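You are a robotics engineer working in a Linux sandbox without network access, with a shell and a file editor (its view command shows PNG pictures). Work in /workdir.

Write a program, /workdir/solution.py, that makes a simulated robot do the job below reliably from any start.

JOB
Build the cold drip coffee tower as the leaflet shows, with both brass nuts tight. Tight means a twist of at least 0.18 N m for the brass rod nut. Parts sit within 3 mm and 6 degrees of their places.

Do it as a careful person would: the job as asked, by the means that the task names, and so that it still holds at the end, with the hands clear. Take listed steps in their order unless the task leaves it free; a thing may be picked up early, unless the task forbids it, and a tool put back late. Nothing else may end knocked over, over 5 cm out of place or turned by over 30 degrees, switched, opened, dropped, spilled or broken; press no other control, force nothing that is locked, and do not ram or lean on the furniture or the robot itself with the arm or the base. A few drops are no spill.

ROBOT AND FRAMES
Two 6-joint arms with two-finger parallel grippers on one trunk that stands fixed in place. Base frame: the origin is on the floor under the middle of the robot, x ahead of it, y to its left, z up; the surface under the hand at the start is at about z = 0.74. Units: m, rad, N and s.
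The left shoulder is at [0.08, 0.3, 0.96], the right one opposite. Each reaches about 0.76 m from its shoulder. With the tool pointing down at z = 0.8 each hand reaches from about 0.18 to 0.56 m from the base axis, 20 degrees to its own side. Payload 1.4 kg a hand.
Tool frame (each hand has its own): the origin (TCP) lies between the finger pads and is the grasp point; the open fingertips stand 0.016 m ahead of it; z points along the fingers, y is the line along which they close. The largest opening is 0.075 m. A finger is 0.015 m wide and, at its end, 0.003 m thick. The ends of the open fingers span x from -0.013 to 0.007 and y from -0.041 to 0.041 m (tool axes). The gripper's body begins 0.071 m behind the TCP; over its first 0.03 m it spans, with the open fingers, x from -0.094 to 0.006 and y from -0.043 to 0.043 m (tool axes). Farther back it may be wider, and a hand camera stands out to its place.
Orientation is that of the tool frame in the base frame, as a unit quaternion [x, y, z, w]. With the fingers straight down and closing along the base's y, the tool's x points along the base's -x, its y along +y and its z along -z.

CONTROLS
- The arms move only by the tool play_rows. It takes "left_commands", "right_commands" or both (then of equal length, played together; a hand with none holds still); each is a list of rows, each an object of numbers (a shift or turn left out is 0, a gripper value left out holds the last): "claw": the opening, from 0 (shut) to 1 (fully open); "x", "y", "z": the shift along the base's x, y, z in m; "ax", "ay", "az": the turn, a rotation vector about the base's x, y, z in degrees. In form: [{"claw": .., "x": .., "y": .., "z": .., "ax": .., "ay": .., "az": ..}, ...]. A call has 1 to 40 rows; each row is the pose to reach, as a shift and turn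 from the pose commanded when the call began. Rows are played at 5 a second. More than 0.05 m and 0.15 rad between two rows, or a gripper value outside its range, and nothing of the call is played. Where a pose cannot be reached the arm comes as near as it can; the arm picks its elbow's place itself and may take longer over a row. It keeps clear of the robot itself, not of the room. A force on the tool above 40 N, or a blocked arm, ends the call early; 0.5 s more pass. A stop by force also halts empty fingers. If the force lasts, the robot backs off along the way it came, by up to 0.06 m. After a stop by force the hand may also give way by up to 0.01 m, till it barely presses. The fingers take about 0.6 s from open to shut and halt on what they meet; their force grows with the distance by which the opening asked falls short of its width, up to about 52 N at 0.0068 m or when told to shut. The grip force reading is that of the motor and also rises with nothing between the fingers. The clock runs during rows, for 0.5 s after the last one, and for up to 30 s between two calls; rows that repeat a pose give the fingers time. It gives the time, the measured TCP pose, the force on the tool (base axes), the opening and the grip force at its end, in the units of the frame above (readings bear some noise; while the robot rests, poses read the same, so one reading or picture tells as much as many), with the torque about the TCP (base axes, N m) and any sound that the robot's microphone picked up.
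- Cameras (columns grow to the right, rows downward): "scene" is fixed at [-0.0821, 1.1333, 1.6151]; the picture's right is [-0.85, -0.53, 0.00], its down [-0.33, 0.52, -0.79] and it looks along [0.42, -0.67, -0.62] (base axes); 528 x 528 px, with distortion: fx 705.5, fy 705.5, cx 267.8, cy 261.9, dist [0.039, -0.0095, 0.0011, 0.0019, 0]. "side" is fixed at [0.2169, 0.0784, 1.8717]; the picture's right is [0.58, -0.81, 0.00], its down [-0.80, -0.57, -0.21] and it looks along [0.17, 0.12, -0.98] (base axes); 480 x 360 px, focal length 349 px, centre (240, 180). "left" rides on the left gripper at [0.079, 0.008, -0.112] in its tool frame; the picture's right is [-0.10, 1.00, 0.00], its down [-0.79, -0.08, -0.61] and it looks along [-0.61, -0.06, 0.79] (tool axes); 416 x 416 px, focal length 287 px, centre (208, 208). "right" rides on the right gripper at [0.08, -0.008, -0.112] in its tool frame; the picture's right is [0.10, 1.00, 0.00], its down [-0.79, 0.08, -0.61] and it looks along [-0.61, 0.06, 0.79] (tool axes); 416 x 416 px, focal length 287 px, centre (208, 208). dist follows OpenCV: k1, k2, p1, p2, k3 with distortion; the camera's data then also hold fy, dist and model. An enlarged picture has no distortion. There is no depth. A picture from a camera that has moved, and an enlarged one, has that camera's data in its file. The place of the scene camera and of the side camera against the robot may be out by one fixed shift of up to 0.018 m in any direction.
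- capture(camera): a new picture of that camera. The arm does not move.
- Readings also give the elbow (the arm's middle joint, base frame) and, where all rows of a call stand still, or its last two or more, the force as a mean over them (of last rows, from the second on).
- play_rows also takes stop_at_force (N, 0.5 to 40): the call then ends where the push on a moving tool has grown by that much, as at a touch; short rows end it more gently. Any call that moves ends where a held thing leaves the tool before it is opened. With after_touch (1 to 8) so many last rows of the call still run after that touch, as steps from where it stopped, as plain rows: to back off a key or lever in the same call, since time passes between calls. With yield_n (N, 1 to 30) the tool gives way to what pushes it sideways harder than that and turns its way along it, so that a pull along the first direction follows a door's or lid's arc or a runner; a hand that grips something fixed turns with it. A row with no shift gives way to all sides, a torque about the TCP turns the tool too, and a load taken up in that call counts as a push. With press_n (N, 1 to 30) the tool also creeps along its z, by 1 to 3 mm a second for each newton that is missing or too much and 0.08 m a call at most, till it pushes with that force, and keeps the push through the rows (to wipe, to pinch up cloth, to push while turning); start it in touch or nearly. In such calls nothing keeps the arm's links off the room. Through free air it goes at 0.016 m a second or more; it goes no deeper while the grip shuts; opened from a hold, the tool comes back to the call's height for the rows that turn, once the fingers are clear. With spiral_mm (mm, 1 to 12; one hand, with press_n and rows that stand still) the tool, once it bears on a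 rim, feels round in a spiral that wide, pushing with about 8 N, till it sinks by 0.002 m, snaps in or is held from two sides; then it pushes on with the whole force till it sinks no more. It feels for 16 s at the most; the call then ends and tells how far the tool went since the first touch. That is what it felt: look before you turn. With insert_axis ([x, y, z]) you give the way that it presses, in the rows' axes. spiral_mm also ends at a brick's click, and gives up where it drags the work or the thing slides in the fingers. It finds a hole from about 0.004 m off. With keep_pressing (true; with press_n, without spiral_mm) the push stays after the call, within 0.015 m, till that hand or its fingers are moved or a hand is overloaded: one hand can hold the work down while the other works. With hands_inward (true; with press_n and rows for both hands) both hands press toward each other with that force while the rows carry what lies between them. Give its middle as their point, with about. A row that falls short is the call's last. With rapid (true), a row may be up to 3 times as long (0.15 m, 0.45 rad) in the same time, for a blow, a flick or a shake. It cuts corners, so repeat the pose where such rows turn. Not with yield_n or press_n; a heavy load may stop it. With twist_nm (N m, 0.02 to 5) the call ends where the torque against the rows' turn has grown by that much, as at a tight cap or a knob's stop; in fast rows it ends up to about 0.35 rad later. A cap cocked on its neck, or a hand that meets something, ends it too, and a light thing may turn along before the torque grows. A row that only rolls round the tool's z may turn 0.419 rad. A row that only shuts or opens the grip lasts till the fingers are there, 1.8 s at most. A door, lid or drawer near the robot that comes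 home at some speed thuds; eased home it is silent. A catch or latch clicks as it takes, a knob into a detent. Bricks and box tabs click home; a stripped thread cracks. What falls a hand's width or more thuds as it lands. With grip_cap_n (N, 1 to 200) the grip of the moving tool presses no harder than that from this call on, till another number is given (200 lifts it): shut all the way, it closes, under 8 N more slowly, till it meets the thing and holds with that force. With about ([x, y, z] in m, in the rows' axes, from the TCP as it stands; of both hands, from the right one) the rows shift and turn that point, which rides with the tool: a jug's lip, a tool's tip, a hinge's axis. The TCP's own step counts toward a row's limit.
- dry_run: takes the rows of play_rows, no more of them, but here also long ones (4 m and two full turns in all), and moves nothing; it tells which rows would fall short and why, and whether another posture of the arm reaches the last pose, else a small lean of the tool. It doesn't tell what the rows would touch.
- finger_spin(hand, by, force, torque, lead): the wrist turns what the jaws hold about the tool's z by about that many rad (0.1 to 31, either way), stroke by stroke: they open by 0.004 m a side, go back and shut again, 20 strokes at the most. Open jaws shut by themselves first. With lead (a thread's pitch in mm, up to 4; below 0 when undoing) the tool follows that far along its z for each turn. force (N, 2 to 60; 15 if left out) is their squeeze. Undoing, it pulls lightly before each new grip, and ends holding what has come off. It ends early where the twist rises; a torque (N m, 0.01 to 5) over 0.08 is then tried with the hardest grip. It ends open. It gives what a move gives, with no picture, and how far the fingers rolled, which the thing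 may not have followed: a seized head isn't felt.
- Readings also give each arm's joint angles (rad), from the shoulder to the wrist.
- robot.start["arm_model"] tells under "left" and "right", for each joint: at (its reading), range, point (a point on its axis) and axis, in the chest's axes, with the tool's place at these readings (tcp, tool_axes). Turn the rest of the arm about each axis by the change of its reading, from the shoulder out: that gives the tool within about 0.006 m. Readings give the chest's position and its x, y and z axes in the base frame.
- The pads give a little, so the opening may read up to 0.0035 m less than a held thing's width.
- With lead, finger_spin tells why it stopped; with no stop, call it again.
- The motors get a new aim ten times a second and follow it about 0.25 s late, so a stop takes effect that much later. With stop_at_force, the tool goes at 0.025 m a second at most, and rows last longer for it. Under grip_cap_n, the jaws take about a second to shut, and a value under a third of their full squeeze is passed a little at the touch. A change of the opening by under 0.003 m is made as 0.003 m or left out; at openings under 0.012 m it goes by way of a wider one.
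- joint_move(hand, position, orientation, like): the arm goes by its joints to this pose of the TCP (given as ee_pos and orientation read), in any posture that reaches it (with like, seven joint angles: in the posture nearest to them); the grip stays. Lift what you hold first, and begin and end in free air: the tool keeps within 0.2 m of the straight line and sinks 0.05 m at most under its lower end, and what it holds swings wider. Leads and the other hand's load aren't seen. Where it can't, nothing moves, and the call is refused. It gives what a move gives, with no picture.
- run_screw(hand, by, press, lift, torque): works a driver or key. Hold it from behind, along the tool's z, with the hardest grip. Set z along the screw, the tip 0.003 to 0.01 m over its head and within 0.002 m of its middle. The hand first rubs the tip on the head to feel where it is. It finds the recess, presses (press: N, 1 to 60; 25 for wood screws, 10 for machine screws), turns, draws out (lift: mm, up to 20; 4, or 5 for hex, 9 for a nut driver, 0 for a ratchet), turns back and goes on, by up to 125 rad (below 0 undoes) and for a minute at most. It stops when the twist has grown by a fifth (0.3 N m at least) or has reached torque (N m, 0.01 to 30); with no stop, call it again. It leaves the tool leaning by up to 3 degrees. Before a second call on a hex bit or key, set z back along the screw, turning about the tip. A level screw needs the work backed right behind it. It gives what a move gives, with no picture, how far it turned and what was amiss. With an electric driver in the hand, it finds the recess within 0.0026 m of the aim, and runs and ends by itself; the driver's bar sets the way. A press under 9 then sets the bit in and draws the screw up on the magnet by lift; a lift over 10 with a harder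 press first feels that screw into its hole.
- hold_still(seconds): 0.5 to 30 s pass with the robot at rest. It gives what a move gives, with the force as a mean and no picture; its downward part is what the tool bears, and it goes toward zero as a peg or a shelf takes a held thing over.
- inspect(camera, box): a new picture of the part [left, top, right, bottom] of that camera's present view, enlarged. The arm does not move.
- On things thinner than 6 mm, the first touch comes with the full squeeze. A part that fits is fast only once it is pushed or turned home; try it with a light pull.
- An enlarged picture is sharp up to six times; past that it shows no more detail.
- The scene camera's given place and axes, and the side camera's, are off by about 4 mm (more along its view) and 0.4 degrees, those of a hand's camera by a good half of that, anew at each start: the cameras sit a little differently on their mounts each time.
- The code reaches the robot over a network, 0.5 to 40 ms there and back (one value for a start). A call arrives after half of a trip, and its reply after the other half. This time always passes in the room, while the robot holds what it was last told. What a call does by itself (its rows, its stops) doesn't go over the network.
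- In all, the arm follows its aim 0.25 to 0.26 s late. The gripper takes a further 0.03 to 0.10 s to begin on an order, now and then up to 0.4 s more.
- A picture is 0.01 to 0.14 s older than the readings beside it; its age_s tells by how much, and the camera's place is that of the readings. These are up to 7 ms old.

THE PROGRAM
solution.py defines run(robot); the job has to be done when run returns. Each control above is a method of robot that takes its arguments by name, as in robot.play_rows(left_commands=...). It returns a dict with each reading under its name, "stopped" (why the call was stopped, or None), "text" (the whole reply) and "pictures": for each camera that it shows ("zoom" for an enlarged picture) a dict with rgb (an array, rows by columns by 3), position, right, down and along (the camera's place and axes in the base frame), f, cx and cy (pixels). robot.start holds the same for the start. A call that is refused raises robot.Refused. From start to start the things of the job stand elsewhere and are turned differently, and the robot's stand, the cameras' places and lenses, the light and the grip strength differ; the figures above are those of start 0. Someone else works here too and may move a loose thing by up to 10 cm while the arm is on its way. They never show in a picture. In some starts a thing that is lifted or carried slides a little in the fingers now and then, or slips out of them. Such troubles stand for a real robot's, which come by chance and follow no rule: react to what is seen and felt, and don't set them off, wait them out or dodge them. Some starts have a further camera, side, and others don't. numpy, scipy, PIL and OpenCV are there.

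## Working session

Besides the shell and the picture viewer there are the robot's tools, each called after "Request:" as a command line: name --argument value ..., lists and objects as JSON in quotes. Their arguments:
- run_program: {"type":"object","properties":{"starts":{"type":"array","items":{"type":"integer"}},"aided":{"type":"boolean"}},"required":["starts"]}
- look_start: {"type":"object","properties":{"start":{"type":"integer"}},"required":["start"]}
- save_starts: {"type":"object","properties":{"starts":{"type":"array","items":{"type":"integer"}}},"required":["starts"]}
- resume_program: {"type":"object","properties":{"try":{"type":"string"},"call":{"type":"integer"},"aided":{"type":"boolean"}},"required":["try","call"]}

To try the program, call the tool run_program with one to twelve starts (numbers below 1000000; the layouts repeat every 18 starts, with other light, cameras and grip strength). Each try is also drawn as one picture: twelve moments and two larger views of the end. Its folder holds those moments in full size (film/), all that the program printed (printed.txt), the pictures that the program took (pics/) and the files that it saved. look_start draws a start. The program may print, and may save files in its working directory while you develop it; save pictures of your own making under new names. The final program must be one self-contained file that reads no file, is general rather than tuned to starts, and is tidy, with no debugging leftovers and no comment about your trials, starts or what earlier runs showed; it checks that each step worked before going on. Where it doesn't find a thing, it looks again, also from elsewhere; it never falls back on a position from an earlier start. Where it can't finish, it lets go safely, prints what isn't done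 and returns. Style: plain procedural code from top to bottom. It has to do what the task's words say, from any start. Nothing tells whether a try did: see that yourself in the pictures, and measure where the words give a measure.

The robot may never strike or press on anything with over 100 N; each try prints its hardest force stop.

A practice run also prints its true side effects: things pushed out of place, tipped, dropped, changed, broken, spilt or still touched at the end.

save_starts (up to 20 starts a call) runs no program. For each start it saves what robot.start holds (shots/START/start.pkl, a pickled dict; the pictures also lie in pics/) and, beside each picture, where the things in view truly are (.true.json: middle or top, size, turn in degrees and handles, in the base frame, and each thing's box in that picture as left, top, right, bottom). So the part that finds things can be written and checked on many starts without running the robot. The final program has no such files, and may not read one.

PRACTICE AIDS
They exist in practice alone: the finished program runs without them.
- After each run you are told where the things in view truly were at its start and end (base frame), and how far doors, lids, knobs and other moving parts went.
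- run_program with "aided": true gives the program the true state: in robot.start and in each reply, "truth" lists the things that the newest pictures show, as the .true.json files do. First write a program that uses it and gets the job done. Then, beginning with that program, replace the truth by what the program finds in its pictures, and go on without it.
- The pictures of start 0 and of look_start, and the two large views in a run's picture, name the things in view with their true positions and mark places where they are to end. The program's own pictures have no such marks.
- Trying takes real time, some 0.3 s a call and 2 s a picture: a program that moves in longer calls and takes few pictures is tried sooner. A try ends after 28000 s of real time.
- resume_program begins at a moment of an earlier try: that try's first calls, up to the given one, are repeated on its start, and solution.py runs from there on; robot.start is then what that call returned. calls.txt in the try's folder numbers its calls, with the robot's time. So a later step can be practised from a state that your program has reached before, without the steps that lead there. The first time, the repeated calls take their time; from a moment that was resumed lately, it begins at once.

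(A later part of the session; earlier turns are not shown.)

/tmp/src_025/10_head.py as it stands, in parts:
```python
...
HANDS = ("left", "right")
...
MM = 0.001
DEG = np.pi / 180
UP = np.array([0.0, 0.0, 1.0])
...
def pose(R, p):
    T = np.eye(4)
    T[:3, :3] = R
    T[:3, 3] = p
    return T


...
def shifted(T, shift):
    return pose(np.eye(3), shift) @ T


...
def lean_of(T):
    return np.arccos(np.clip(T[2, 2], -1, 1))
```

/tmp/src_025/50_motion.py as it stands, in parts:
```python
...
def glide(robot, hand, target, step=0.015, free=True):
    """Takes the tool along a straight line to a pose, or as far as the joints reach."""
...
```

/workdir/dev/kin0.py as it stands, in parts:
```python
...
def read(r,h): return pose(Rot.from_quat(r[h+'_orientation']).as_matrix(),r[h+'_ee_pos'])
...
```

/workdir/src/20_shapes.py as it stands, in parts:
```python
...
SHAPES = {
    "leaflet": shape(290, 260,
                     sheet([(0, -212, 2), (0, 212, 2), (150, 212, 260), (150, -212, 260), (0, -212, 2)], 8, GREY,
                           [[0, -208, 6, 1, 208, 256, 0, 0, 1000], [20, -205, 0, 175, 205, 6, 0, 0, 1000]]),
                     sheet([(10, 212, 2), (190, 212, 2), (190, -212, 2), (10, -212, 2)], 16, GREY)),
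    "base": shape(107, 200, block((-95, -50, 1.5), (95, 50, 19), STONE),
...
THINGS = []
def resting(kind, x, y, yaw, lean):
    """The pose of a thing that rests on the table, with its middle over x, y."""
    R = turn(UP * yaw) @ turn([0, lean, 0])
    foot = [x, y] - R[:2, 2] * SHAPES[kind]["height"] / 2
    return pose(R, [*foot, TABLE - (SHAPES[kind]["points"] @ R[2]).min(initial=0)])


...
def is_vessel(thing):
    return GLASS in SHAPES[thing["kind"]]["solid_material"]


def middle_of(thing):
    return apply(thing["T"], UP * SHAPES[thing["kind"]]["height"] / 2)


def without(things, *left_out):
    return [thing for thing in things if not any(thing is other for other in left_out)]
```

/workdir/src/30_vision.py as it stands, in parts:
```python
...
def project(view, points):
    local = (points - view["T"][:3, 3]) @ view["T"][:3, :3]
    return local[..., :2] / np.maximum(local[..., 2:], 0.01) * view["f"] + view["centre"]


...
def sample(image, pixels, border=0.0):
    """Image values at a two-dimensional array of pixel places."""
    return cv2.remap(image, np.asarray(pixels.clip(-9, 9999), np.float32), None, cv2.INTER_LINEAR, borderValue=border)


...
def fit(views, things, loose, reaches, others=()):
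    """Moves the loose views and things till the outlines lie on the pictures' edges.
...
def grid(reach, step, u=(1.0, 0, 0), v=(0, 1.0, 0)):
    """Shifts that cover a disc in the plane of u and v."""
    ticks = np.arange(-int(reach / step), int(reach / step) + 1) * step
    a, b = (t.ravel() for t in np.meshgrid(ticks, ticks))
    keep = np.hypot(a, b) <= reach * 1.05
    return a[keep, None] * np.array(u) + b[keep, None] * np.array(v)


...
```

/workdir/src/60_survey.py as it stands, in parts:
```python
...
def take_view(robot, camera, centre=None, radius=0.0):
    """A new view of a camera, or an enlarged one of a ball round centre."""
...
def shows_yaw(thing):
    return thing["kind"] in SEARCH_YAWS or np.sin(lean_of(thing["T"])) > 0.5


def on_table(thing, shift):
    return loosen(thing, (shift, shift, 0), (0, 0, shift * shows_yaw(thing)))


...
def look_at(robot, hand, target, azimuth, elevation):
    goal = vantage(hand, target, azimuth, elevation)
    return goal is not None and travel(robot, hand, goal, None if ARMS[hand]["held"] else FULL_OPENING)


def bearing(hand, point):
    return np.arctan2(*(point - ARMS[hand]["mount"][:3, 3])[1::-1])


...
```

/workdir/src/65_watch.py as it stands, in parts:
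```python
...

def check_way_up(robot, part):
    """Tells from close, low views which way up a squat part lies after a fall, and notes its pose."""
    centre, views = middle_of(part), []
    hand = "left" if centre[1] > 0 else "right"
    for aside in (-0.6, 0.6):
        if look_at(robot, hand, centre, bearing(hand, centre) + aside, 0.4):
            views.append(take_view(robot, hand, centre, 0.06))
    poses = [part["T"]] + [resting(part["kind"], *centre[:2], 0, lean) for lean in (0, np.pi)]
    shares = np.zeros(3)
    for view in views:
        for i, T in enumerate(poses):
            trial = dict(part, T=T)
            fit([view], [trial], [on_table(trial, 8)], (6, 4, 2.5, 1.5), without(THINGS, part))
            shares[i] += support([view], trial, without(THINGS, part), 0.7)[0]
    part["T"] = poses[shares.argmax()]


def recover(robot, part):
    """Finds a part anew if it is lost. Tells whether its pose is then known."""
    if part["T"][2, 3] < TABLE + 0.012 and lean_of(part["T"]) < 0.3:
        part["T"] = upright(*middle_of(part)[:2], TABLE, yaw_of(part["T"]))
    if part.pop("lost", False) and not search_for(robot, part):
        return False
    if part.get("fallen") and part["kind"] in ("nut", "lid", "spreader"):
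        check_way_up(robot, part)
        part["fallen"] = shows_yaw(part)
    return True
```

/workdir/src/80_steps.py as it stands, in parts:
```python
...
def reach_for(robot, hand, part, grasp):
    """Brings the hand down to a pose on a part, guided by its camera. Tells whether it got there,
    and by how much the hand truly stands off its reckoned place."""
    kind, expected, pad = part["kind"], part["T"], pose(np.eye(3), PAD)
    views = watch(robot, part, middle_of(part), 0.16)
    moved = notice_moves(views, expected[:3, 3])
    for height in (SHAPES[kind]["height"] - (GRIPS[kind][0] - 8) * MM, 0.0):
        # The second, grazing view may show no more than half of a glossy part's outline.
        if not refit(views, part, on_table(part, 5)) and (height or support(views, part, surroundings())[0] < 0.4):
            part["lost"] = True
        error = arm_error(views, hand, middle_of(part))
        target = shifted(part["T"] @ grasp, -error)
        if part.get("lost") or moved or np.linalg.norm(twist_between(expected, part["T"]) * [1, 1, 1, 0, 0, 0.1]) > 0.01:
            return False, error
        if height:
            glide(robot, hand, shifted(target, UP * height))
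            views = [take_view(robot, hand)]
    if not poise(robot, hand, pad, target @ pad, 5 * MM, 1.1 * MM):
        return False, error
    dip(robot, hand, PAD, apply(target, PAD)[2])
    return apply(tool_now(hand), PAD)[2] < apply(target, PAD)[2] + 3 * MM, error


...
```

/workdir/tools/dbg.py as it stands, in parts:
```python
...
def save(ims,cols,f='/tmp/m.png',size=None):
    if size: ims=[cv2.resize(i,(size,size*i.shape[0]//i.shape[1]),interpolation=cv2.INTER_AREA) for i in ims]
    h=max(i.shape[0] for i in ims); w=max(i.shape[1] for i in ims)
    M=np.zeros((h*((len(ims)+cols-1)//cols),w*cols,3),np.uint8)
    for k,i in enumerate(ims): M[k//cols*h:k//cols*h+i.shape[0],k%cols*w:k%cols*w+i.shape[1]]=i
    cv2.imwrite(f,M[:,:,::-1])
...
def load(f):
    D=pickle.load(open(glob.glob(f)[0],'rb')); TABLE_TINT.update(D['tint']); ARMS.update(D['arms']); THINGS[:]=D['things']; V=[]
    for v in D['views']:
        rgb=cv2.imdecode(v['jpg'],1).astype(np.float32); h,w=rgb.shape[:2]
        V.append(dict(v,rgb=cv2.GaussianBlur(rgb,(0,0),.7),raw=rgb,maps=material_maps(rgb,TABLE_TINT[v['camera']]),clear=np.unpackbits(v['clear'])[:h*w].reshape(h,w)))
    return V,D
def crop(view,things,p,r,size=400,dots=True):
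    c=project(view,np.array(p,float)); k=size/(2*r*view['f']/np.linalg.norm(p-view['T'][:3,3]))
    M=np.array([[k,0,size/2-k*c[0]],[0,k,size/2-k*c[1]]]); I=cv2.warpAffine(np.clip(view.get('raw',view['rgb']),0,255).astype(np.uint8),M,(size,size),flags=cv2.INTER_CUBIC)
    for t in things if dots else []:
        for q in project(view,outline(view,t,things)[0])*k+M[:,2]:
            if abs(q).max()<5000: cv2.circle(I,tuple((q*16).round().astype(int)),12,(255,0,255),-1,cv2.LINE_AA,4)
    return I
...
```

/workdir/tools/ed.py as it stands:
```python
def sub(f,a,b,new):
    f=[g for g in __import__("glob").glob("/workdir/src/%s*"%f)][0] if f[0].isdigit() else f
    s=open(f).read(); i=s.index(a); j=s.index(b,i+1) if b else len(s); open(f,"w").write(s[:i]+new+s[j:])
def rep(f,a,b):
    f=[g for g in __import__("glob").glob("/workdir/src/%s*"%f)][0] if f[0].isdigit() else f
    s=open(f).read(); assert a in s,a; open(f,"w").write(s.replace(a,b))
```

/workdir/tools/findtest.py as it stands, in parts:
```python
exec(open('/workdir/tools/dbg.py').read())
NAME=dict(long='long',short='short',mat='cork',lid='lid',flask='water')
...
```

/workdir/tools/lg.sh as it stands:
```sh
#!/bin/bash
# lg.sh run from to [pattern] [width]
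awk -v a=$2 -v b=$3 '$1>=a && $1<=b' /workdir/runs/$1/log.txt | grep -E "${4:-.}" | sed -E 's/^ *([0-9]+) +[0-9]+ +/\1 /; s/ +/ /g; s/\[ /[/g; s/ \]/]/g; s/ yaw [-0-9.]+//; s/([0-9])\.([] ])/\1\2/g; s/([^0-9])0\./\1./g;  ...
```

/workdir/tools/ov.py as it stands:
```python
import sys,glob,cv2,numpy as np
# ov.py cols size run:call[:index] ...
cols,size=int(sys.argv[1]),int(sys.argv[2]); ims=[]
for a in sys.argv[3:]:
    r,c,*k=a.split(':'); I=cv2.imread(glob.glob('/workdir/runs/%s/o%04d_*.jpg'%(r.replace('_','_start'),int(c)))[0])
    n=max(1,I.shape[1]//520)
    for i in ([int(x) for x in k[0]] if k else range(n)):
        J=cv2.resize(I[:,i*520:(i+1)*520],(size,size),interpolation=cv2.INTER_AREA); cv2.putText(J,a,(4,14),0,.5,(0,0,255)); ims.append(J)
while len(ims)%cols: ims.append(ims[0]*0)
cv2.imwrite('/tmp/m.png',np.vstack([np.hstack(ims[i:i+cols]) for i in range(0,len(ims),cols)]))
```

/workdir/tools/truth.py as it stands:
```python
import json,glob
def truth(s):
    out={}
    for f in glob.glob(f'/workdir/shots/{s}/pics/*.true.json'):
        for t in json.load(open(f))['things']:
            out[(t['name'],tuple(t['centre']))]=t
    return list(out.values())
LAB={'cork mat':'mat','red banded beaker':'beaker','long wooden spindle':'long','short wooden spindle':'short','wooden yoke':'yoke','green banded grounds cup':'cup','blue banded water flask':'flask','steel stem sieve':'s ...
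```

```bash
cd /workdir && for s in 94 95 98 99 101 103 104 107; do echo == $s; grep -E "DROP|RECOVER|PRESS|TRUTH blue drip|STEPFAILED|held thing left" runs/029_start$s/log.txt | sed -E 's/ +/ /g; s/the commanded pose.*//; s/TRUTH blue drip valve/TV/; s/RECOVER/REC/' | cut -d' ' -f1-2,3-24 | cut -c1-110 | uniq -f2 | head -42; done
```

```text
== 94
 88 216 DROP mat [ 669.1 336.6 1014.4]
 93 225 REC mat True [622.1 415.5 744.5] 0 true [0.615, 0.415, 0.744] 0
 146 311 DROP beaker [ 632.8 -255.9 928.5]
 151 319 REC beaker True [ 684.9 -386. 768.3] 90 true [0.682, -0.379, 0.768] 90
 182 368 REC beaker True [ 512. -391.1 768.3] 90 true [0.511, -0.387, 0.768] 90
 446 766 DROP cup [385.3 250.9 961. ]
 451 776 REC cup True [332.7 286. 768. ] 0 true [0.328, 0.285, 0.768] 0
 506 871 DROP sieve [385.8 136.8 942.2]
 511 876 REC sieve True [364.1 161.1 761.5] 0 true [0.361, 0.161, 0.761] 0
 652 1082 DROP spreader [ 384.3 -297.7 997.4]
 661 1101 REC spreader True [ 329.7 -358.9 747. ] 0 true [0.33, -0.355, 0.747] 0
 675 1129 STOPPED stopped in row 6 (right hand): the held thing left the tool; 
 719 1189 REC spreader True [ 379.1 -349.2 747. ] 0 true [0.379, -0.345, 0.747] 0
1011 1598 DROP yoke [546.6 208.8 912.5]
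1017 1607 REC yoke True [574.9 259.3 745. ] 0 true [0.569, 0.26, 0.745] 0
1295 2112 DROP nut [ 424.7 27.5 1058.8]
1324 2145 TV [0.555, -0.184, 0.792] [0.74, 0.844] 0 -88.0
1324 2145 REC nut True [ 540.4 -193.9 748. ] 180 true [0.368, 0.016, 0.914] 7
1362 2200 REC nut True [ 465.8 -216.4 752.5] 90 true [0.464, -0.213, 0.753] 90
1465 2377 DROP flask [587. 130.3 988.2]
1470 2386 REC flask True [547.9 266. 768.3] 90 true [0.543, 0.266, 0.768] 90
1481 2407 REC flask True [547.8 266.2 768.3] 90 true [0.543, 0.266, 0.768] 90
1492 2428 REC flask True [547.8 266.6 768.3] 90 true [0.543, 0.266, 0.768] 90
1503 2447 REC flask True [547.8 266.3 768.3] 90 true [0.543, 0.266, 0.768] 90
1514 2467 REC flask True [547.4 267. 768.3] 90 true [0.543, 0.266, 0.768] 90
1525 2488 REC flask True [547.6 266.5 768.3] 90 true [0.543, 0.266, 0.768] 90
1536 2509 REC flask True [547.6 266.3 768.3] 90 true [0.543, 0.266, 0.768] 90
1547 2530 REC flask True [547.5 266.7 768.3] 90 true [0.543, 0.266, 0.768] 90
1558 2549 REC flask True [547.8 266.4 768.3] 90 true [0.543, 0.266, 0.768] 90
1569 2570 REC flask True [547.7 266.4 768.3] 90 true [0.543, 0.266, 0.768] 90
1580 2589 REC flask True [547.7 266.3 768.3] 90 true [0.543, 0.266, 0.768] 90
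1591 2607 REC flask True [547.8 266.4 768.3] 90 true [0.543, 0.266, 0.768] 90
1602 2626 REC flask True [547.9 266.3 768.3] 90 true [0.543, 0.266, 0.768] 90
1609 2642 STEPFAILED flask
== 95
 123 279 DROP beaker [367.2 223.1 980.2]
 128 287 REC beaker True [326.6 97.7 768.3] 90 true [0.328, 0.092, 0.768] 90
 265 513 DROP long [403.2 150.7 975.9]
 279 541 REC long True [469.1 107.8 784. ] 0 true [0.47, 0.099, 0.784] 0
 395 738 DROP cup [489.3 298.5 949.8]
 400 747 REC cup True [555. 399.5 768. ] 0 true [0.561, 0.387, 0.768] 0
 470 866 DROP sieve [273.8 22.9 775.9]
 475 872 REC sieve True [252.4 64.3 761.5] 0 true [0.254, 0.061, 0.761] 0
 567 1038 DROP short [468.3 322.9 983. ]
 572 1044 REC short True [470. 364.3 753. ] 90 true [0.476, 0.353, 0.752] 90
 689 1251 DROP yoke [486.4 278. 972.2]
 740 1350 REC yoke True [460.5 392.5 754.7] 7 true [0.467, 0.381, 0.755] 7
 792 1465 DROP nut [373.4 359.8 921.9]
 801 1486 REC nut True [359.3 473. 748. ] 180 true [0.367, 0.463, 0.748] 180
 832 1546 REC nut True [336.5 13.6 752.5] 90 true [0.336, 0.008, 0.753] 90
 863 1632 REC nut True [407.5 496.8 752.5] 90 true [0.418, 0.487, 0.753] 90
 899 1699 REC nut True [407.6 534.8 752.5] 90 true [0.417, 0.524, 0.753] 90
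1190 2253 DROP flask [504.3 529.2 896.7]
1195 2261 REC flask True [387.8 568.1 768.3] 90 true [0.4, 0.559, 0.768] 90
1205 2283 REC flask True [388.5 568.6 768.3] 90 true [0.4, 0.559, 0.768] 90
1287 2421 DROP valve [499.1 139.5 989.8]
1292 2427 REC valve True [556.1 157.4 751.6] 96 true [0.557, 0.145, 0.752] 97
1357 2541 PRESS True 10 [ 5.1 -2.2 -18.2 0.8 3.3 -0.1]
1363 2545 TV [0.402, 0.21, 0.97] [0.918, 1.022] 0 -146.0
1420 2631 PRESS True 8 [ 3.9 -2.3 -18.1 0.7 3.1 -0.1]
1426 2635 TV [0.403, 0.209, 0.97] [0.918, 1.022] 0 -145.0
1468 2702 PRESS True 9 [ 4.6 -1.9 -18.7 0.9 3.2 -0.1]
1474 2706 TV [0.403, 0.209, 0.97] [0.918, 1.022] 0 -145.0
== 98
 96 227 DROP mat [600.9 285.6 926. ]
 101 235 REC mat True [612.2 401.9 744.5] 0 true [0.609, 0.392, 0.744] 0
 161 337 DROP beaker [ 589.3 -429.5 975.5]
 166 345 REC beaker True [ 589.4 -511.9 768.3] 90 true [0.577, -0.515, 0.768] 90
 197 398 REC beaker True [ 481.8 -383.5 768.3] 90 true [0.472, -0.387, 0.768] 90
 325 617 DROP long [ 458.9 -35.3 1053.2]
 330 624 REC long True [ 614.4 -108.7 753. ] 90 true [0.609, -0.115, 0.752] 90
 364 677 REC long True [ 498.3 -347.8 753. ] 90 true [0.489, -0.352, 0.752] 90
 459 841 DROP yoke [ 480.6 -122.6 981.2]
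 465 849 REC yoke True [ 489.5 -176.6 745. ] 0 true [0.481, -0.182, 0.745] 0
 538 969 DROP cup [589.7 329.2 925.1]
 543 976 REC cup True [472.2 434.6 770. ] 65 true [0.471, 0.426, 0.77] 64
 554 1008 REC cup True [472.1 434.6 770. ] 65 true [0.471, 0.426, 0.77] 64
 847 1483 DROP short [546.7 266.6 914.4]
 852 1488 REC short True [580.9 353.4 771. ] 0 true [0.577, 0.344, 0.771] 0
 909 1581 DROP short [417.9 -40.3 975.7]
 938 1606 REC short True [ 315.6 -219.8 753. ] 90 true [0.308, -0.224, 0.752] 90
1027 1771 DROP yoke [ 524.6 200.6 1006.5]
1033 1780 REC yoke True [407.4 298.8 745. ] 0 true [0.405, 0.291, 0.745] 0
1091 1871 STOPPED stopped in row 6 (left hand): the held thing left the tool; 
1100 1886 REC nut True [335. 225.8 748. ] 180 true [0.332, 0.217, 0.748] 180
1118 1926 DROP nut [369.3 8.8 895.3]
1131 1958 REC nut True [360.4 119.1 748. ] 0 true [0.356, 0.113, 0.748] 0
1424 2504 DROP flask [541.8 164.9 966.5]
1429 2512 REC flask True [412.3 232.2 768.3] 90 true [0.409, 0.226, 0.768] 90
1520 2666 DROP valve [ 647. -127.3 974.5]
1525 2671 REC valve True [ 570.1 -173.3 751.6] 96 true [0.562, -0.179, 0.752] 97
1603 2806 PRESS True 13 [ 4.3 -2.9 -18.1 1. 1.8 0.1]
1610 2810 TV [0.455, 0.059, 0.97] [0.918, 1.022] 0 -86.0
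1671 2902 PRESS True 10 [ 3.4 -3.8 -18.4 1.3 1.7 -0.2]
1678 2907 TV [0.454, 0.059, 0.97] [0.918, 1.022] 0 -86.0
1726 2981 PRESS True 10 [ 3.6 -2.2 -20.1 1.3 2.2 0. ]
1733 2985 TV [0.454, 0.06, 0.97] [0.918, 1.022] 0 -86.0
== 99
 89 218 DROP mat [350.4 53.5 829.7]
 98 240 REC mat True [295. 201.8 744.5] 0 true [0.29, 0.204, 0.744] 0
 155 348 DROP beaker [ 523.9 -168.4 893.6]
 179 364 REC beaker True [ 300.8 -277.1 768.3] 90 true [0.306, -0.271, 0.768] 90
 208 427 REC beaker True [ 403.2 -496.9 768.3] 90 true [0.412, -0.488, 0.768] 90
 301 570 DROP long [477.4 117.4 944.9]
 330 596 REC long True [436.8 301.8 753. ] 90 true [0.428, 0.305, 0.752] 90
 517 900 DROP cup [378.8 51.1 932. ]
 525 919 REC cup True [316.4 174. 767.3] 90 true [0.311, 0.175, 0.767] 90
 615 1073 DROP sieve [ 566.2 -253.3 883.2]
 620 1079 REC sieve True [ 531.6 -341. 750.7] 105 true [0.536, -0.331, 0.751] 105
 899 1511 DROP yoke [ 496.6 -206.3 969.1]
 905 1521 REC yoke True [ 424.2 -306.7 745. ] 0 true [0.428, -0.298, 0.745] 0
1221 2116 DROP flask [583. 293. 967.3]
1226 2125 REC flask True [453.1 292. 768.3] 90 true [0.447, 0.297, 0.768] 90
1311 2266 DROP valve [570. 47.6 978.9]
1336 2280 REC valve True [ 565.4 -104.4 751.6] 96 true [0.568, -0.095, 0.752] 97
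1399 2389 PRESS True 9 [ 2.5 3. -18.5 -1.3 2.1 -0. ]
1406 2393 TV [0.453, -0.04, 0.97] [0.918, 1.022] 0 -64.0
1459 2473 PRESS True 10 [ 3. 2.4 -16.8 -1.2 1.9 0.1]
1466 2477 TV [0.452, -0.041, 0.97] [0.918, 1.022] 0 -65.0
1511 2546 PRESS True 9 [ 2.8 1.7 -16.6 -1.2 1.8 -0.1]
1518 2549 TV [0.452, -0.041, 0.97] [0.918, 1.022] 0 -65.0
1536 2589 REC lid True [715.2 214.8 747.5] 0 true [0.707, 0.225, 0.747] 0
== 101
 123 280 DROP beaker [ 486. -285. 943.2]
 147 295 REC beaker True [ 529.9 -453.3 768.3] 90 true [0.526, -0.441, 0.768] 90
 158 343 REC beaker True [ 529.9 -453.1 768.3] 90 true [0.526, -0.441, 0.768] 90
 168 371 REC beaker True [ 529.9 -453.2 768.3] 90 true [0.526, -0.441, 0.768] 90
 179 398 REC beaker True [ 530. -453.1 768.3] 90 true [0.526, -0.441, 0.768] 90
 189 422 REC beaker True [ 529.9 -453.1 768.3] 90 true [0.526, -0.441, 0.768] 90
 199 447 REC beaker True [ 529.8 -453.2 768.3] 90 true [0.526, -0.441, 0.768] 90
 210 476 REC beaker True [ 529.8 -453.3 768.3] 90 true [0.526, -0.441, 0.768] 90
 221 503 REC beaker True [ 529.9 -453.1 768.3] 90 true [0.526, -0.441, 0.768] 90
 243 559 REC beaker True [ 529.8 -453.2 768.3] 90 true [0.526, -0.441, 0.768] 90
 253 587 REC beaker True [ 529.9 -453.2 768.3] 90 true [0.526, -0.441, 0.768] 90
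 263 615 REC beaker True [ 530. -453. 768.3] 90 true [0.526, -0.441, 0.768] 90
 269 640 STEPFAILED beaker
== 103
 130 279 DROP beaker [487.3 -23.9 976.7]
 155 296 REC beaker True [ 664.3 -127. 768.3] 90 true [0.66, -0.121, 0.768] 90
 187 370 REC beaker True [324.4 -30.8 768.3] 90 true [0.323, -0.028, 0.768] 90
 315 596 DROP long [ 589.1 -108.5 937.6]
 320 603 REC long True [ 678.5 -213.4 784. ] 0 true [0.675, -0.208, 0.784] 0
 382 701 DROP yoke [ 541. -226. 961.6]
 388 711 REC yoke True [ 494.4 -356.1 745. ] 0 true [0.492, -0.351, 0.745] 0
 454 810 DROP cup [436.1 61.9 912.7]
 462 830 REC cup True [328.6 43.1 768. ] 0 true [0.326, 0.045, 0.768] 0
 582 1026 DROP spreader [ 529.5 -383.3 922.3]
 590 1040 REC spreader True [ 419.7 -466.7 747. ] 0 true [0.419, -0.461, 0.747] 0
 668 1149 DROP short [507.6 124.5 958.1]
 673 1155 REC short True [596.1 246.3 753. ] 90 true [0.591, 0.248, 0.752] 90
 705 1223 REC short True [303.1 -55. 753. ] 90 true [0.302, -0.053, 0.752] 90
 870 1482 STOPPED stopped in row 6 (right hand): the held thing left the tool; 
 882 1511 REC nut True [379.6 219.5 748. ] 0 true [0.315, 0.176, 0.788] 0
 944 1612 REC nut True [612.6 121.3 748. ] 0 true [0.608, 0.124, 0.748] 0
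1200 2117 DROP nut [448.2 -78.4 955.3]
1209 2137 REC nut True [396.2 -98.9 748. ] 0 true [0.395, -0.096, 0.748] 0
1270 2236 DROP flask [ 568.2 104.4 1015.3]
1295 2253 REC flask True [597.1 432.1 768.3] 90 true [0.59, 0.433, 0.767] 90
1325 2313 REC flask True [459.1 428.2 768.3] 90 true [0.452, 0.432, 0.768] 90
1415 2472 DROP valve [ 448.3 -285.7 945.6]
1423 2491 REC valve True [ 403.2 -435.8 751.6] 96 true [0.399, -0.431, 0.752] 97
1489 2586 PRESS True 8 [ 2.2 2.7 -18.5 -1. 1.7 0.1]
1496 2589 TV [0.504, 0.011, 0.97] [0.918, 1.022] 0 177.0
1548 2669 PRESS True 8 [ 2.7 -1.9 -21.3 1.2 2. -0.1]
1554 2673 TV [0.504, 0.012, 0.97] [0.918, 1.022] 0 179.0
1605 2746 PRESS True 10 [ 3.5 -2.1 -20. 1. 1.8 -0.4]
1611 2749 TV [0.504, 0.012, 0.97] [0.918, 1.022] 0 179.0
== 104
 127 287 DROP beaker [487.4 -55.6 924.8]
 132 295 REC beaker True [ 572.2 -109.1 772.5] 0 true [0.566, -0.102, 0.772] 0
 320 606 DROP cup [412.6 165.5 949.2]
 328 626 REC cup True [366.8 298.9 768. ] 0 true [0.355, 0.299, 0.768] 0
 384 728 DROP sieve [ 544.6 -140.2 908. ]
 389 736 REC sieve True [ 521.9 -221. 750.7] 105 true [0.517, -0.214, 0.751] 105
 444 836 REC sieve True [ 401. -424.3 750.7] 105 true [0.401, -0.417, 0.751] 105
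 723 1221 DROP short [ 431.4 -281.3 944.5]
 728 1226 REC short True [ 484.3 -343.4 753. ] 90 true [0.482, -0.336, 0.752] 90
 861 1436 DROP nut [400.7 50.2 977.5]
 874 1468 REC nut True [268.6 26.3 748. ] 180 true [0.279, 0.083, 0.952] 2
 910 1547 REC nut True [ 430.2 -393. 752.5] 90 true [0.429, -0.386, 0.753] 90
1161 2046 DROP nut [ 517.1 -131.2 1036.6]
1170 2068 REC nut True [ 442.8 -212.7 748. ] 0 true [0.439, -0.207, 0.748] 0
1217 2149 DROP flask [553.9 100.2 940.4]
1222 2156 REC flask True [470.3 259.9 768.3] 90 true [0.459, 0.264, 0.768] 90
1233 2180 REC flask True [469.4 260.6 768.3] 90 true [0.459, 0.264, 0.768] 90
1352 2402 DROP valve [ 477.6 -265.4 983.8]
1357 2407 REC valve True [ 589.6 -251.3 751.6] 96 true [0.585, -0.243, 0.752] 97
1385 2458 REC valve True [ 505.4 -287.4 751.6] 96 true [0.502, -0.28, 0.752] 97
1462 2580 PRESS True 14 [ 4. 3.8 -18. -1.1 1.7 0. ]
1469 2584 TV [0.454, -0.041, 0.97] [0.918, 1.022] 0 1.0
1528 2673 PRESS True 11 [ 3.3 0.8 -16.5 -1.2 1.6 -0.1]
1535 2677 TV [0.453, -0.04, 0.97] [0.918, 1.022] 0 1.0
1587 2756 PRESS True 10 [ 3.5 2.9 -20.2 -1.3 2.1 0. ]
1594 2760 TV [0.453, -0.041, 0.97] [0.918, 1.022] 0 1.0
1611 2795 DROP lid [641. 44.1 960.7]
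1620 2817 REC lid True [619.7 16.1 747.5] 0 true [0.611, 0.023, 0.747] 0
== 107
 126 282 DROP beaker [ 301. -562.1 972. ]
 176 391 REC beaker True [ 580.2 -588.5 771. ] 179 true [0.179, -0.658, 0.032] 180
 234 525 REC beaker False [ 581.5 -586.4 822.8] 179 true [0.179, -0.658, 0.032] 180
 250 579 STEPFAILED beaker
```

```bash
cd /workdir && tools/lg.sh 029_start94 1470 1493 "plan|refit|pick|MOVED|found" 190; tools/lg.sh 029_start101 147 168 "plan|refit|pick|MOVED|found" 190; tools/lg.sh 029_start98 543 554 "plan|refit|pick|MOVED" 190; tools/lg.sh 029_start104 1222 1233 "plan|refit|pick|MOVED" 190; echo; tools/lg.sh 029_start103 850 950 "plan|refit|pick|put|MOVED|opening|dip|STOP|TRUTH|thread" 170; python3 tools/ov.py 3 420 029_94:1474 029_94:1476 029_101:153 029_101:151 2>&1 | tail -2; ls runs/029_start94/o147* runs/029_start101/o015*
```

```text
1470 found T [547.9 266 768.3] [-.9 .3 0] .71
1470 plan flask [588.2 251 768.3] ('left', 'tilt 58', F) RIGHT [-.9 .3 0] 0 5.0s
1474 refit flask 2 [198.8 -121.9 28.3] lean [16.3 54.9] moved [.1 .7 0 0 0 1] le .33/.8 [-.4 -3.4 .1] sc .99/.2 [-.1 -.1 -.3] si .68/.9 [.2 .1 -0]
1476 refit flask 0 [195.8 -122.2 28.3] lean [19.5 53.9] moved [.2 -2.9 0 0 0 -3.3] le .21/1.0 [.1 .3 -.2]
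1477 pick F
1481 found T [547.8 266.2 768.3] [-.9 .3 0] .52
1481 plan flask [588.2 251.4 768.3] ('left', 'tilt 58', F) RIGHT [-.9 .3 0] 0 5.7s
1485 refit flask 2 [198.6 -122 28.3] lean [16.3 54.9] moved [0 .4 0 0 -0 .8] le .33/.8 [-.5 -3.7 -.1] sc .99/.2 [-.1 -.1 -.2] si .66/.9 [.2 .1 -0]
1487 refit flask 0 [195.5 -122.2 28.3] lean [19.6 53.8] moved [.1 -3.2 0 -0 -0 -3.5] le .18/1.0 [.1 .3 -.2]
1488 pick F
1492 found T [547.8 266.6 768.3] [-.9 .4 0] .39
1492 plan flask [588.1 251.5 768.3] ('left', 'tilt 58', F) RIGHT [-.9 .4 0] 0 9.7s
147 found T [529.9 -453.3 768.3] [.9 -.3 0] .85
147 plan beaker [499.3 -442.5 768.3] ('right', 'tilt 54', F) RIGHT [.9 -.3 0] 90 21.1s
147 pick F
147 plan beaker [499.3 -442.5 768.3] ('right', 'tilt 54', F) RIGHT [.9 -.3 0] 90 12.8s
150 refit beaker 1 [-343 -43 28.3] lean [-18.2 -54.3] moved [.5 .7 0 0 -0 -.1] ri .46/1.0 [.3 -.4 -.5] sc .91/1.0 [0 .1 .1]
152 refit beaker 0 [-342.9 -42.3 28.3] lean [-17.3 -54.6] moved [-.7 .2 0 0 0 .9] ri .31/1.0 [.1 .2 -1]
153 pick F
158 found T [529.9 -453.1 768.3] [.9 -.3 0] .83
158 plan beaker [499.3 -442.2 768.3] ('right', 'tilt 54', F) RIGHT [.9 -.3 0] 90 33.1s
161 refit beaker 1 [-342.9 -43 28.3] lean [-18.3 -54.3] moved [.4 .5 0 0 0 -.1] ri .44/1.0 [.2 1.4 -.7] sc .91/1.0 [0 .1 .1]
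163 refit beaker 0 [-343.1 -42.3 28.3] lean [-17.1 -54.7] moved [-.7 -.1 0 -0 -0 1.3] ri .07/1.0 [.2 -.2 -.9]
164 pick F
168 found T [529.9 -453.2 768.3] [.9 -.3 0] .82
168 plan beaker [499.3 -442.3 768.3] ('right', 'tilt 54', F) RIGHT [.9 -.3 0] 90 10.3s
543 plan cup [496.9 440.4 758.1] ('left', 'tilt 57', F) RIGHT [-.9 -.2 .4] 0 16.5s
547 refit cup 2 [372.6 -40.2 18.1] lean [-10.9 50.8] moved [.3 -.5 0 0 -0 -.6] le .48/1.0 [.4 -1.8 -.2] sc .77/.5 [-0 .1 -.1] si .87/.8 [-.1 .1 .1]
549 refit cup 0 [366.9 -41.9 18.1] lean [-3.9 51.8] moved [1.8 -5.7 0 -0 0 -7.8] le .34/1.0 [-.3 -.9 .7]
550 pick F
554 plan cup [496.8 440.5 758.1] ('left', 'tilt 57', F) RIGHT [-.9 -.2 .4] 0 23.6s
1222 plan flask [512.5 251.7 768.3] ('left', 'tilt 58', F) RIGHT [-1 .2 0] 0 9.9s
1226 refit flask 2 [300.1 -40.2 28.3] lean [7.4 56.8] moved [-.2 1.4 0 0 0 1.2] le .63/.8 [-1.2 -2.1 .4] sc .69/1.0 [-.1 -.2 0] si .85/.5 [-0 -.2 -.1]
1228 refit flask 0 [301.6 -41.4 28.3] lean [7.1 56.9] moved [1.3 1.5 0 0 -0 .3] le .39/1.0 [-1.4 0 .7]
1229 pick F
1233 plan flask [511.7 253.1 768.3] ('left', 'tilt 58', F) RIGHT [-1 .2 0] 0 9.3s

851 opening (.075,) .075 .1
852 put T
856 refit yoke 2 [.2 .2 180.2] lean [-0 .1] moved [-.2 .1 .2 0 -.1 -0] le .91/.7 [.2 -1.1 .5] ri .92/.8 [-0 -.8 -1.1] sc .98/.7 [.1 .1 -.1] si .84/.2 [-.3 .1 -.1]
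856 TRUTH wooden yoke [.504, .01, .925] [.92, .93] 0 90.0
856 plan nut [318.4 174 740] ('right', 'tilt 48', T) 4.8s
861 refit nut 2 [164.7 190.1 0] lean [0 0] moved [.7 -.8 0 0 0 0] ri .87/1.0 [1.5 -.9 -.8] sc 1.00/.8 [.2 -.1 -.2]
863 refit nut 1 [164.9 191.1 0] lean [0 0] moved [-1 .2 0 0 0 0] ri .96/1.0 [.9 -.8 -.4]
867 dip T 3 -1.9 dq [1 13 0 0 2 0] lag [4 29 1 -1 -10 -9]
868 opening (0, 25) .0251 22.1
869 pick T
870 STOPPED stopped in row 6 (right hand): the held thing left the tool; the commanded pose is now the measured one
870 put F
882 TRUTH brass rod nut [.315, .176, .788] [.78, .796] 0 -150.0
882 plan nut [379.6 219.5 740] ('left', 'tilt 32', T) 3.9s
885 refit nut 1 [214.6 134.3 0] lean [0 0] moved [-4.1 3.4 0 0 0 0] le 1.00/1.0 [1.1 -2.2 -.9] sc .39/1.0 [.2 -0 -.1]
887 refit nut 1 [214.3 135.1 0] lean [0 0] moved [-.8 -.3 0 0 0 0] le 1.00/1.0 [.9 -3.3 -.6]
890 dip T 2 .1 dq [2 14 0 0 1 -2] lag [-9 19 4 2 -7 -7]
891 opening (0, 25) .0251 22.6
892 pick T
898 refit nut 2 [68.4 -6.6 220.5] lean [1.1 -.1] moved [4.6 -2.2 -2.6 -.4 -0 0] le 1.00/.8 [.5 -1.5 -0] ri .85/.6 [.7 -0 -.7] sc .86/.5 [.2 -.1 -.2]
905 refit nut 2 [68.3 1 203.9] lean [1.3 .2] moved [-1 -1.6 .1 -.8 -.2 -0] le 1.00/.8 [-.6 -3 .1] ri .84/.6 [.6 .2 -.7] sc .87/.6 [.2 -.1 -.1]
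913 refit nut 2 [69.4 -.6 204.3] lean [1.2 1.5] moved [.5 .2 -.3 -.6 -1.1 -0] le 1.00/.8 [-.2 -2.8 -.2] ri .84/.6 [.7 0 -.7] sc .88/.6 [.1 -.1 -.1]
916 dip T 3 .7 dq [0 13 -1 0 0 0] lag [-5 29 2 5 -9 -13]
919 refit nut 2 [69.7 -.6 198.5] lean [.8 1.4] moved [0 .1 .2 0 -.5 0] le .98/.8 [-.3 -2.9 0] ri .82/.6 [.6 -.1 -.6] sc .90/.6 [.1 -.1 -.1]
920 start_thread T
922 opening (.036000000000000004,) .0362 .5
923 put T
926 refit nut 0 [70.1 -.1 197.5] lean [0 0] moved [0 0 0 0 0 0] le .00/1.0 [-.2 -1.6 .5] ri .00/1.0 [.6 0 -.7] sc .00/1.0 [.1 -.1 -.1]
930 refit nut 0 [69.9 0 197.5] lean [0 0] moved [0 0 0 0 0 0] le .00/1.0 [-.3 -1.5 .5] ri .00/1.0 [-1.2 -.1 -.3] sc .00/1.0 [.2 -.1 -.2]
934 refit nut 0 [70.2 0 197.5] lean [0 0] moved [0 0 0 0 0 0] le .00/1.0 [-.3 -1.6 .6] ri .00/1.0 [.2 .6 -.6] sc .00/1.0 [.1 -.2 -.2]
934 TRUTH short wooden spindle [.505, .079, .889] [.858, .92] 180 19.0
944 TRUTH brass rod nut [.608, .124, .748] [.74, .756] 0 -158.0
944 plan nut [612.6 121.3 740] ('left', 'tilt 32', T) 2.7s
947 refit nut 2 [115 -104.6 0] lean [0 0] moved [.7 -.1 0 0 0 0] le 1.00/1.0 [1.4 -1.9 .3] sc .97/.9 [-.2 -0 0]
949 refit nut 1 [116.1 -104.9 0] lean [0 0] moved [.2 1.1 0 0 0 0] le 1.00/1.0 [.2 -.8 .6]
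                                      ~~~~~~~~~~~~~~~~~~~~~~~~~~~~~~~~~~~~~~~~~~~~~~~~~~~~~~~~~~~~~~~~~~~~~~~~~~^^^
IndexError: list index out of range
runs/029_start101/o0150_beaker.jpg
runs/029_start101/o0152_beaker.jpg
runs/029_start94/o1474_flask.jpg
runs/029_start94/o1476_flask.jpg
```

```bash
cd /workdir && cat > /tmp/a.py <<'E'
exec(open('/workdir/tools/dbg.py').read())
V,D=load('runs/029_start103/v0885_nut.pkl'); print([(t['centre'],t['tilt']) for t in D['truth'] if 'nut' in t['name']])
ims=[]
for f in sorted(glob.glob('runs/02[79]_start*/*wayup.pkl')):
    V,D=load(f); p=D['thing']
    if p['kind']!='nut': continue
    n=int(f.split('/v')[1][:4]); g=[x for x in sorted(glob.glob(f.split('/v')[0]+'/v*_nut.pkl')) if int(x.split('/v')[1][:4])>n][0]
    tr=min([t for t in pickle.load(open(g,'rb'))['truth'] if 'nut' in t['name']],key=lambda t:np.linalg.norm(t['centre']-middle_of(p)))
    print(f,round(lean_of(p['T'])/DEG),tr['tilt'],[v['camera'] for v in V])
    for v in V:
        I=crop(v,[p],middle_of(p),0.022,190,False); cv2.putText(I,'%d/%d'%(round(lean_of(p['T'])/DEG),tr['tilt']),(3,14),0,.5,(255,0,0)); ims.append(I)
save(ims,6)
E
python3 /tmp/a.py; python3 - <<'E'
import cv2,numpy as np
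I=[cv2.imread('/workdir/runs/'+f)[:, :520] for f in ('029_start101/o0150_beaker.jpg','029_start101/o0152_beaker.jpg','029_start94/o1474_flask.jpg','029_start94/o1476_flask.jpg')]
cv2.imwrite('/tmp/n.png',np.vstack([np.hstack(I[:2]),np.hstack(I[2:])]))
E
```

```text
[([0.315, 0.176, 0.788], 0), ([0.413, -0.078, 0.748], 0)]
runs/027_start72/v0912_wayup.pkl 0 0 ['left', 'left']
runs/027_start74/v1291_wayup.pkl 0 0 ['left', 'left']
runs/027_start78/v1106_wayup.pkl 0 0 ['side', 'left']
runs/029_start103/v0882_wayup.pkl 0 0 ['left', 'left']
runs/029_start103/v0944_wayup.pkl 0 0 ['left', 'left']
runs/029_start103/v1209_wayup.pkl 0 0 ['right', 'right']
runs/029_start104/v0874_wayup.pkl 180 2 ['left', 'left']
runs/029_start104/v0910_wayup.pkl 90 90 ['right', 'right']
runs/029_start104/v1170_wayup.pkl 0 0 ['right', 'right']
runs/029_start94/v1324_wayup.pkl 180 7 ['right', 'right']
runs/029_start94/v1362_wayup.pkl 90 90 ['right', 'right']
runs/029_start95/v0801_wayup.pkl 180 180 ['left', 'left']
runs/029_start95/v0832_wayup.pkl 90 90 ['left', 'left']
runs/029_start95/v0863_wayup.pkl 90 90 ['left', 'left']
runs/029_start95/v0899_wayup.pkl 90 90 ['left', 'left']
runs/029_start98/v1100_wayup.pkl 180 180 ['side', 'left']
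runs/029_start98/v1131_wayup.pkl 0 0 ['left', 'left']
```

View /tmp/m.png

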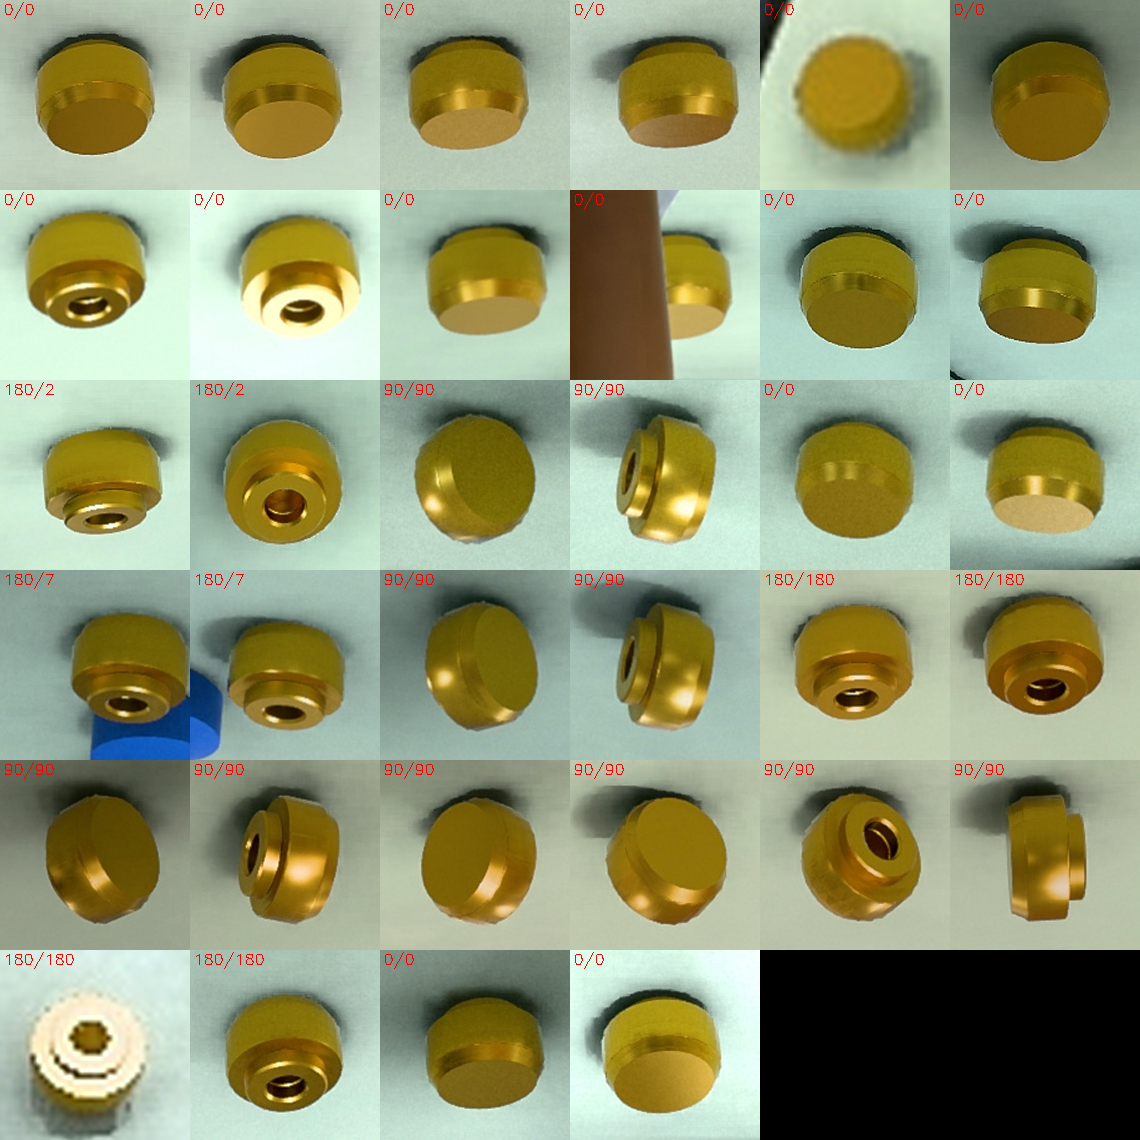

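View /tmp/n.png

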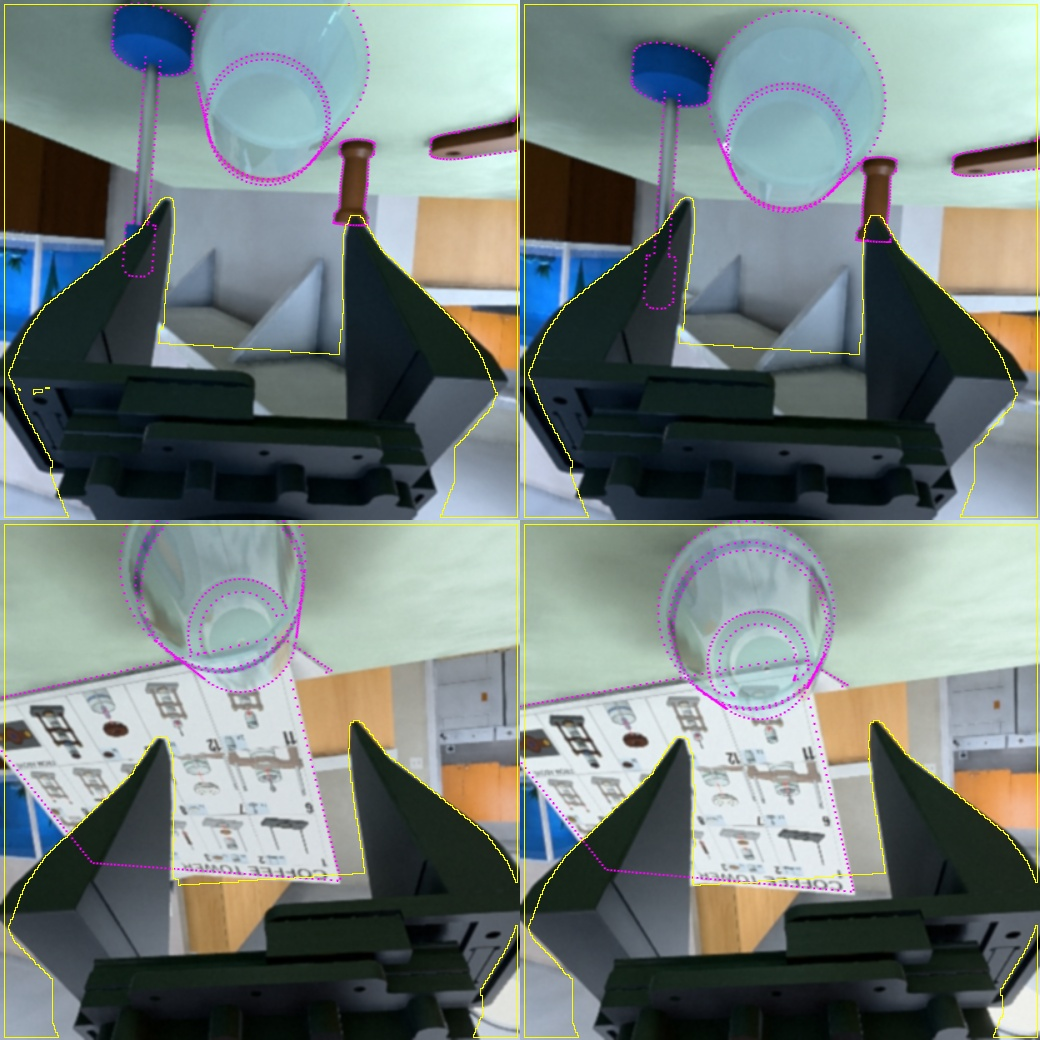

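```bash
cd /workdir && cat > /tmp/e.py <<'E'
exec(open('/workdir/tools/ed.py').read())
sub('65','def check_way_up','def recover','''def mottle(view, nut):
    """How unevenly bright the upper end of a standing nut is: its cap is plain, unlike the end with the hole."""
    face = middle_of(nut) + UP * SHAPES["nut"]["height"] / 2 + grid(6 * MM, 0.5 * MM)
    dark, bright = np.percentile(sample(view["rgb"], project(view, face)[None]).sum(2), (5, 95))
    return (bright - dark) / (bright + 1)


def way_up(views, part):
    """The pose that suits the views best: the part's present one, or on one of its ends."""
    poses = [resting(part["kind"], *middle_of(part)[:2], 0, lean) for lean in (0, np.pi)]
    poses += [part["T"]] * (min(np.abs(T - part["T"]).max() for T in poses) > 0.004)
    shares, mottles = np.zeros(len(poses)), []
    for view in views:
        for i, T in enumerate(poses):
            trial = dict(part, T=T)
            fit([view], [trial], [on_table(trial, 8)], (6, 4, 2.5, 1.5), without(THINGS, part))
            shares[i] += support([view], trial, without(THINGS, part), 0.7)[0]
            if part["kind"] == "nut" and i == 0:
                mottles.append(mottle(view, trial))
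    return poses[int(min(mottles) > 0.3) if mottles and shares.argmax() < 2 else shares.argmax()]


def check_way_up(robot, part):
    """Tells from close, low views which way up a squat part lies after a fall, and notes its pose."""
    centre, views = middle_of(part), []
    hand = "left" if centre[1] > 0 else "right"
    for aside in (-0.6, 0.6):
        if look_at(robot, hand, centre, bearing(hand, centre) + aside, 0.4):
            views.append(take_view(robot, hand, centre, 0.06))
    part["T"] = way_up(views, part)


''')
rep('80','''        if height:
            glide(robot, hand, shifted(target, UP * height))
            views = [take_view(robot, hand)]
''','''        if height:
            glide(robot, hand, shifted(target, UP * height))
            # A lying vessel would be seen end-on, without its band.
            if is_vessel(part) and shows_yaw(part):
                break
            views = [take_view(robot, hand)]
''')
E
python3 /tmp/e.py; cat > /tmp/a.py <<'E'
exec(open('/workdir/tools/dbg.py').read())
m0=mottle;s0=support
def mottle(*a):
    r=m0(*a); print('m%.2f'%r,end=' '); return r
def support(*a):
    r=s0(*a); print('%.2f'%r[0],end=' '); return r
for f in sorted(glob.glob('runs/02[2-9]_start*/*wayup.pkl')):
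    V,D=load(f); p=D['thing']; V=[v for v in V if v['camera'] in HANDS]
    print(f[5:-10],p['kind'],round(lean_of(p['T'])/DEG),end=': ')
    print('->',round(lean_of(way_up(V,p))/DEG))
E
python3 /tmp/a.py
```

```text
022_start4/v0114 nut 0: Traceback (most recent call last):
  File "/tmp/a.py", line 10, in <module>
    print('->',round(lean_of(way_up(V,p))/DEG))
                             ~~~~~~^^^^^
  File "/workdir/src/65_watch.py", line 168, in way_up
    poses += [part["T"]] * (min(np.abs(T - part["T"]).max() for T in poses) > 0.004)
             ~~~~~~~~~~~~^~~~~~~~~~~~~~~~~~~~~~~~~~~~~~~~~~~~~~~~~~~~~~~~~~~~~~~~~~~
TypeError: can't multiply sequence by non-int of type 'numpy.bool'
```

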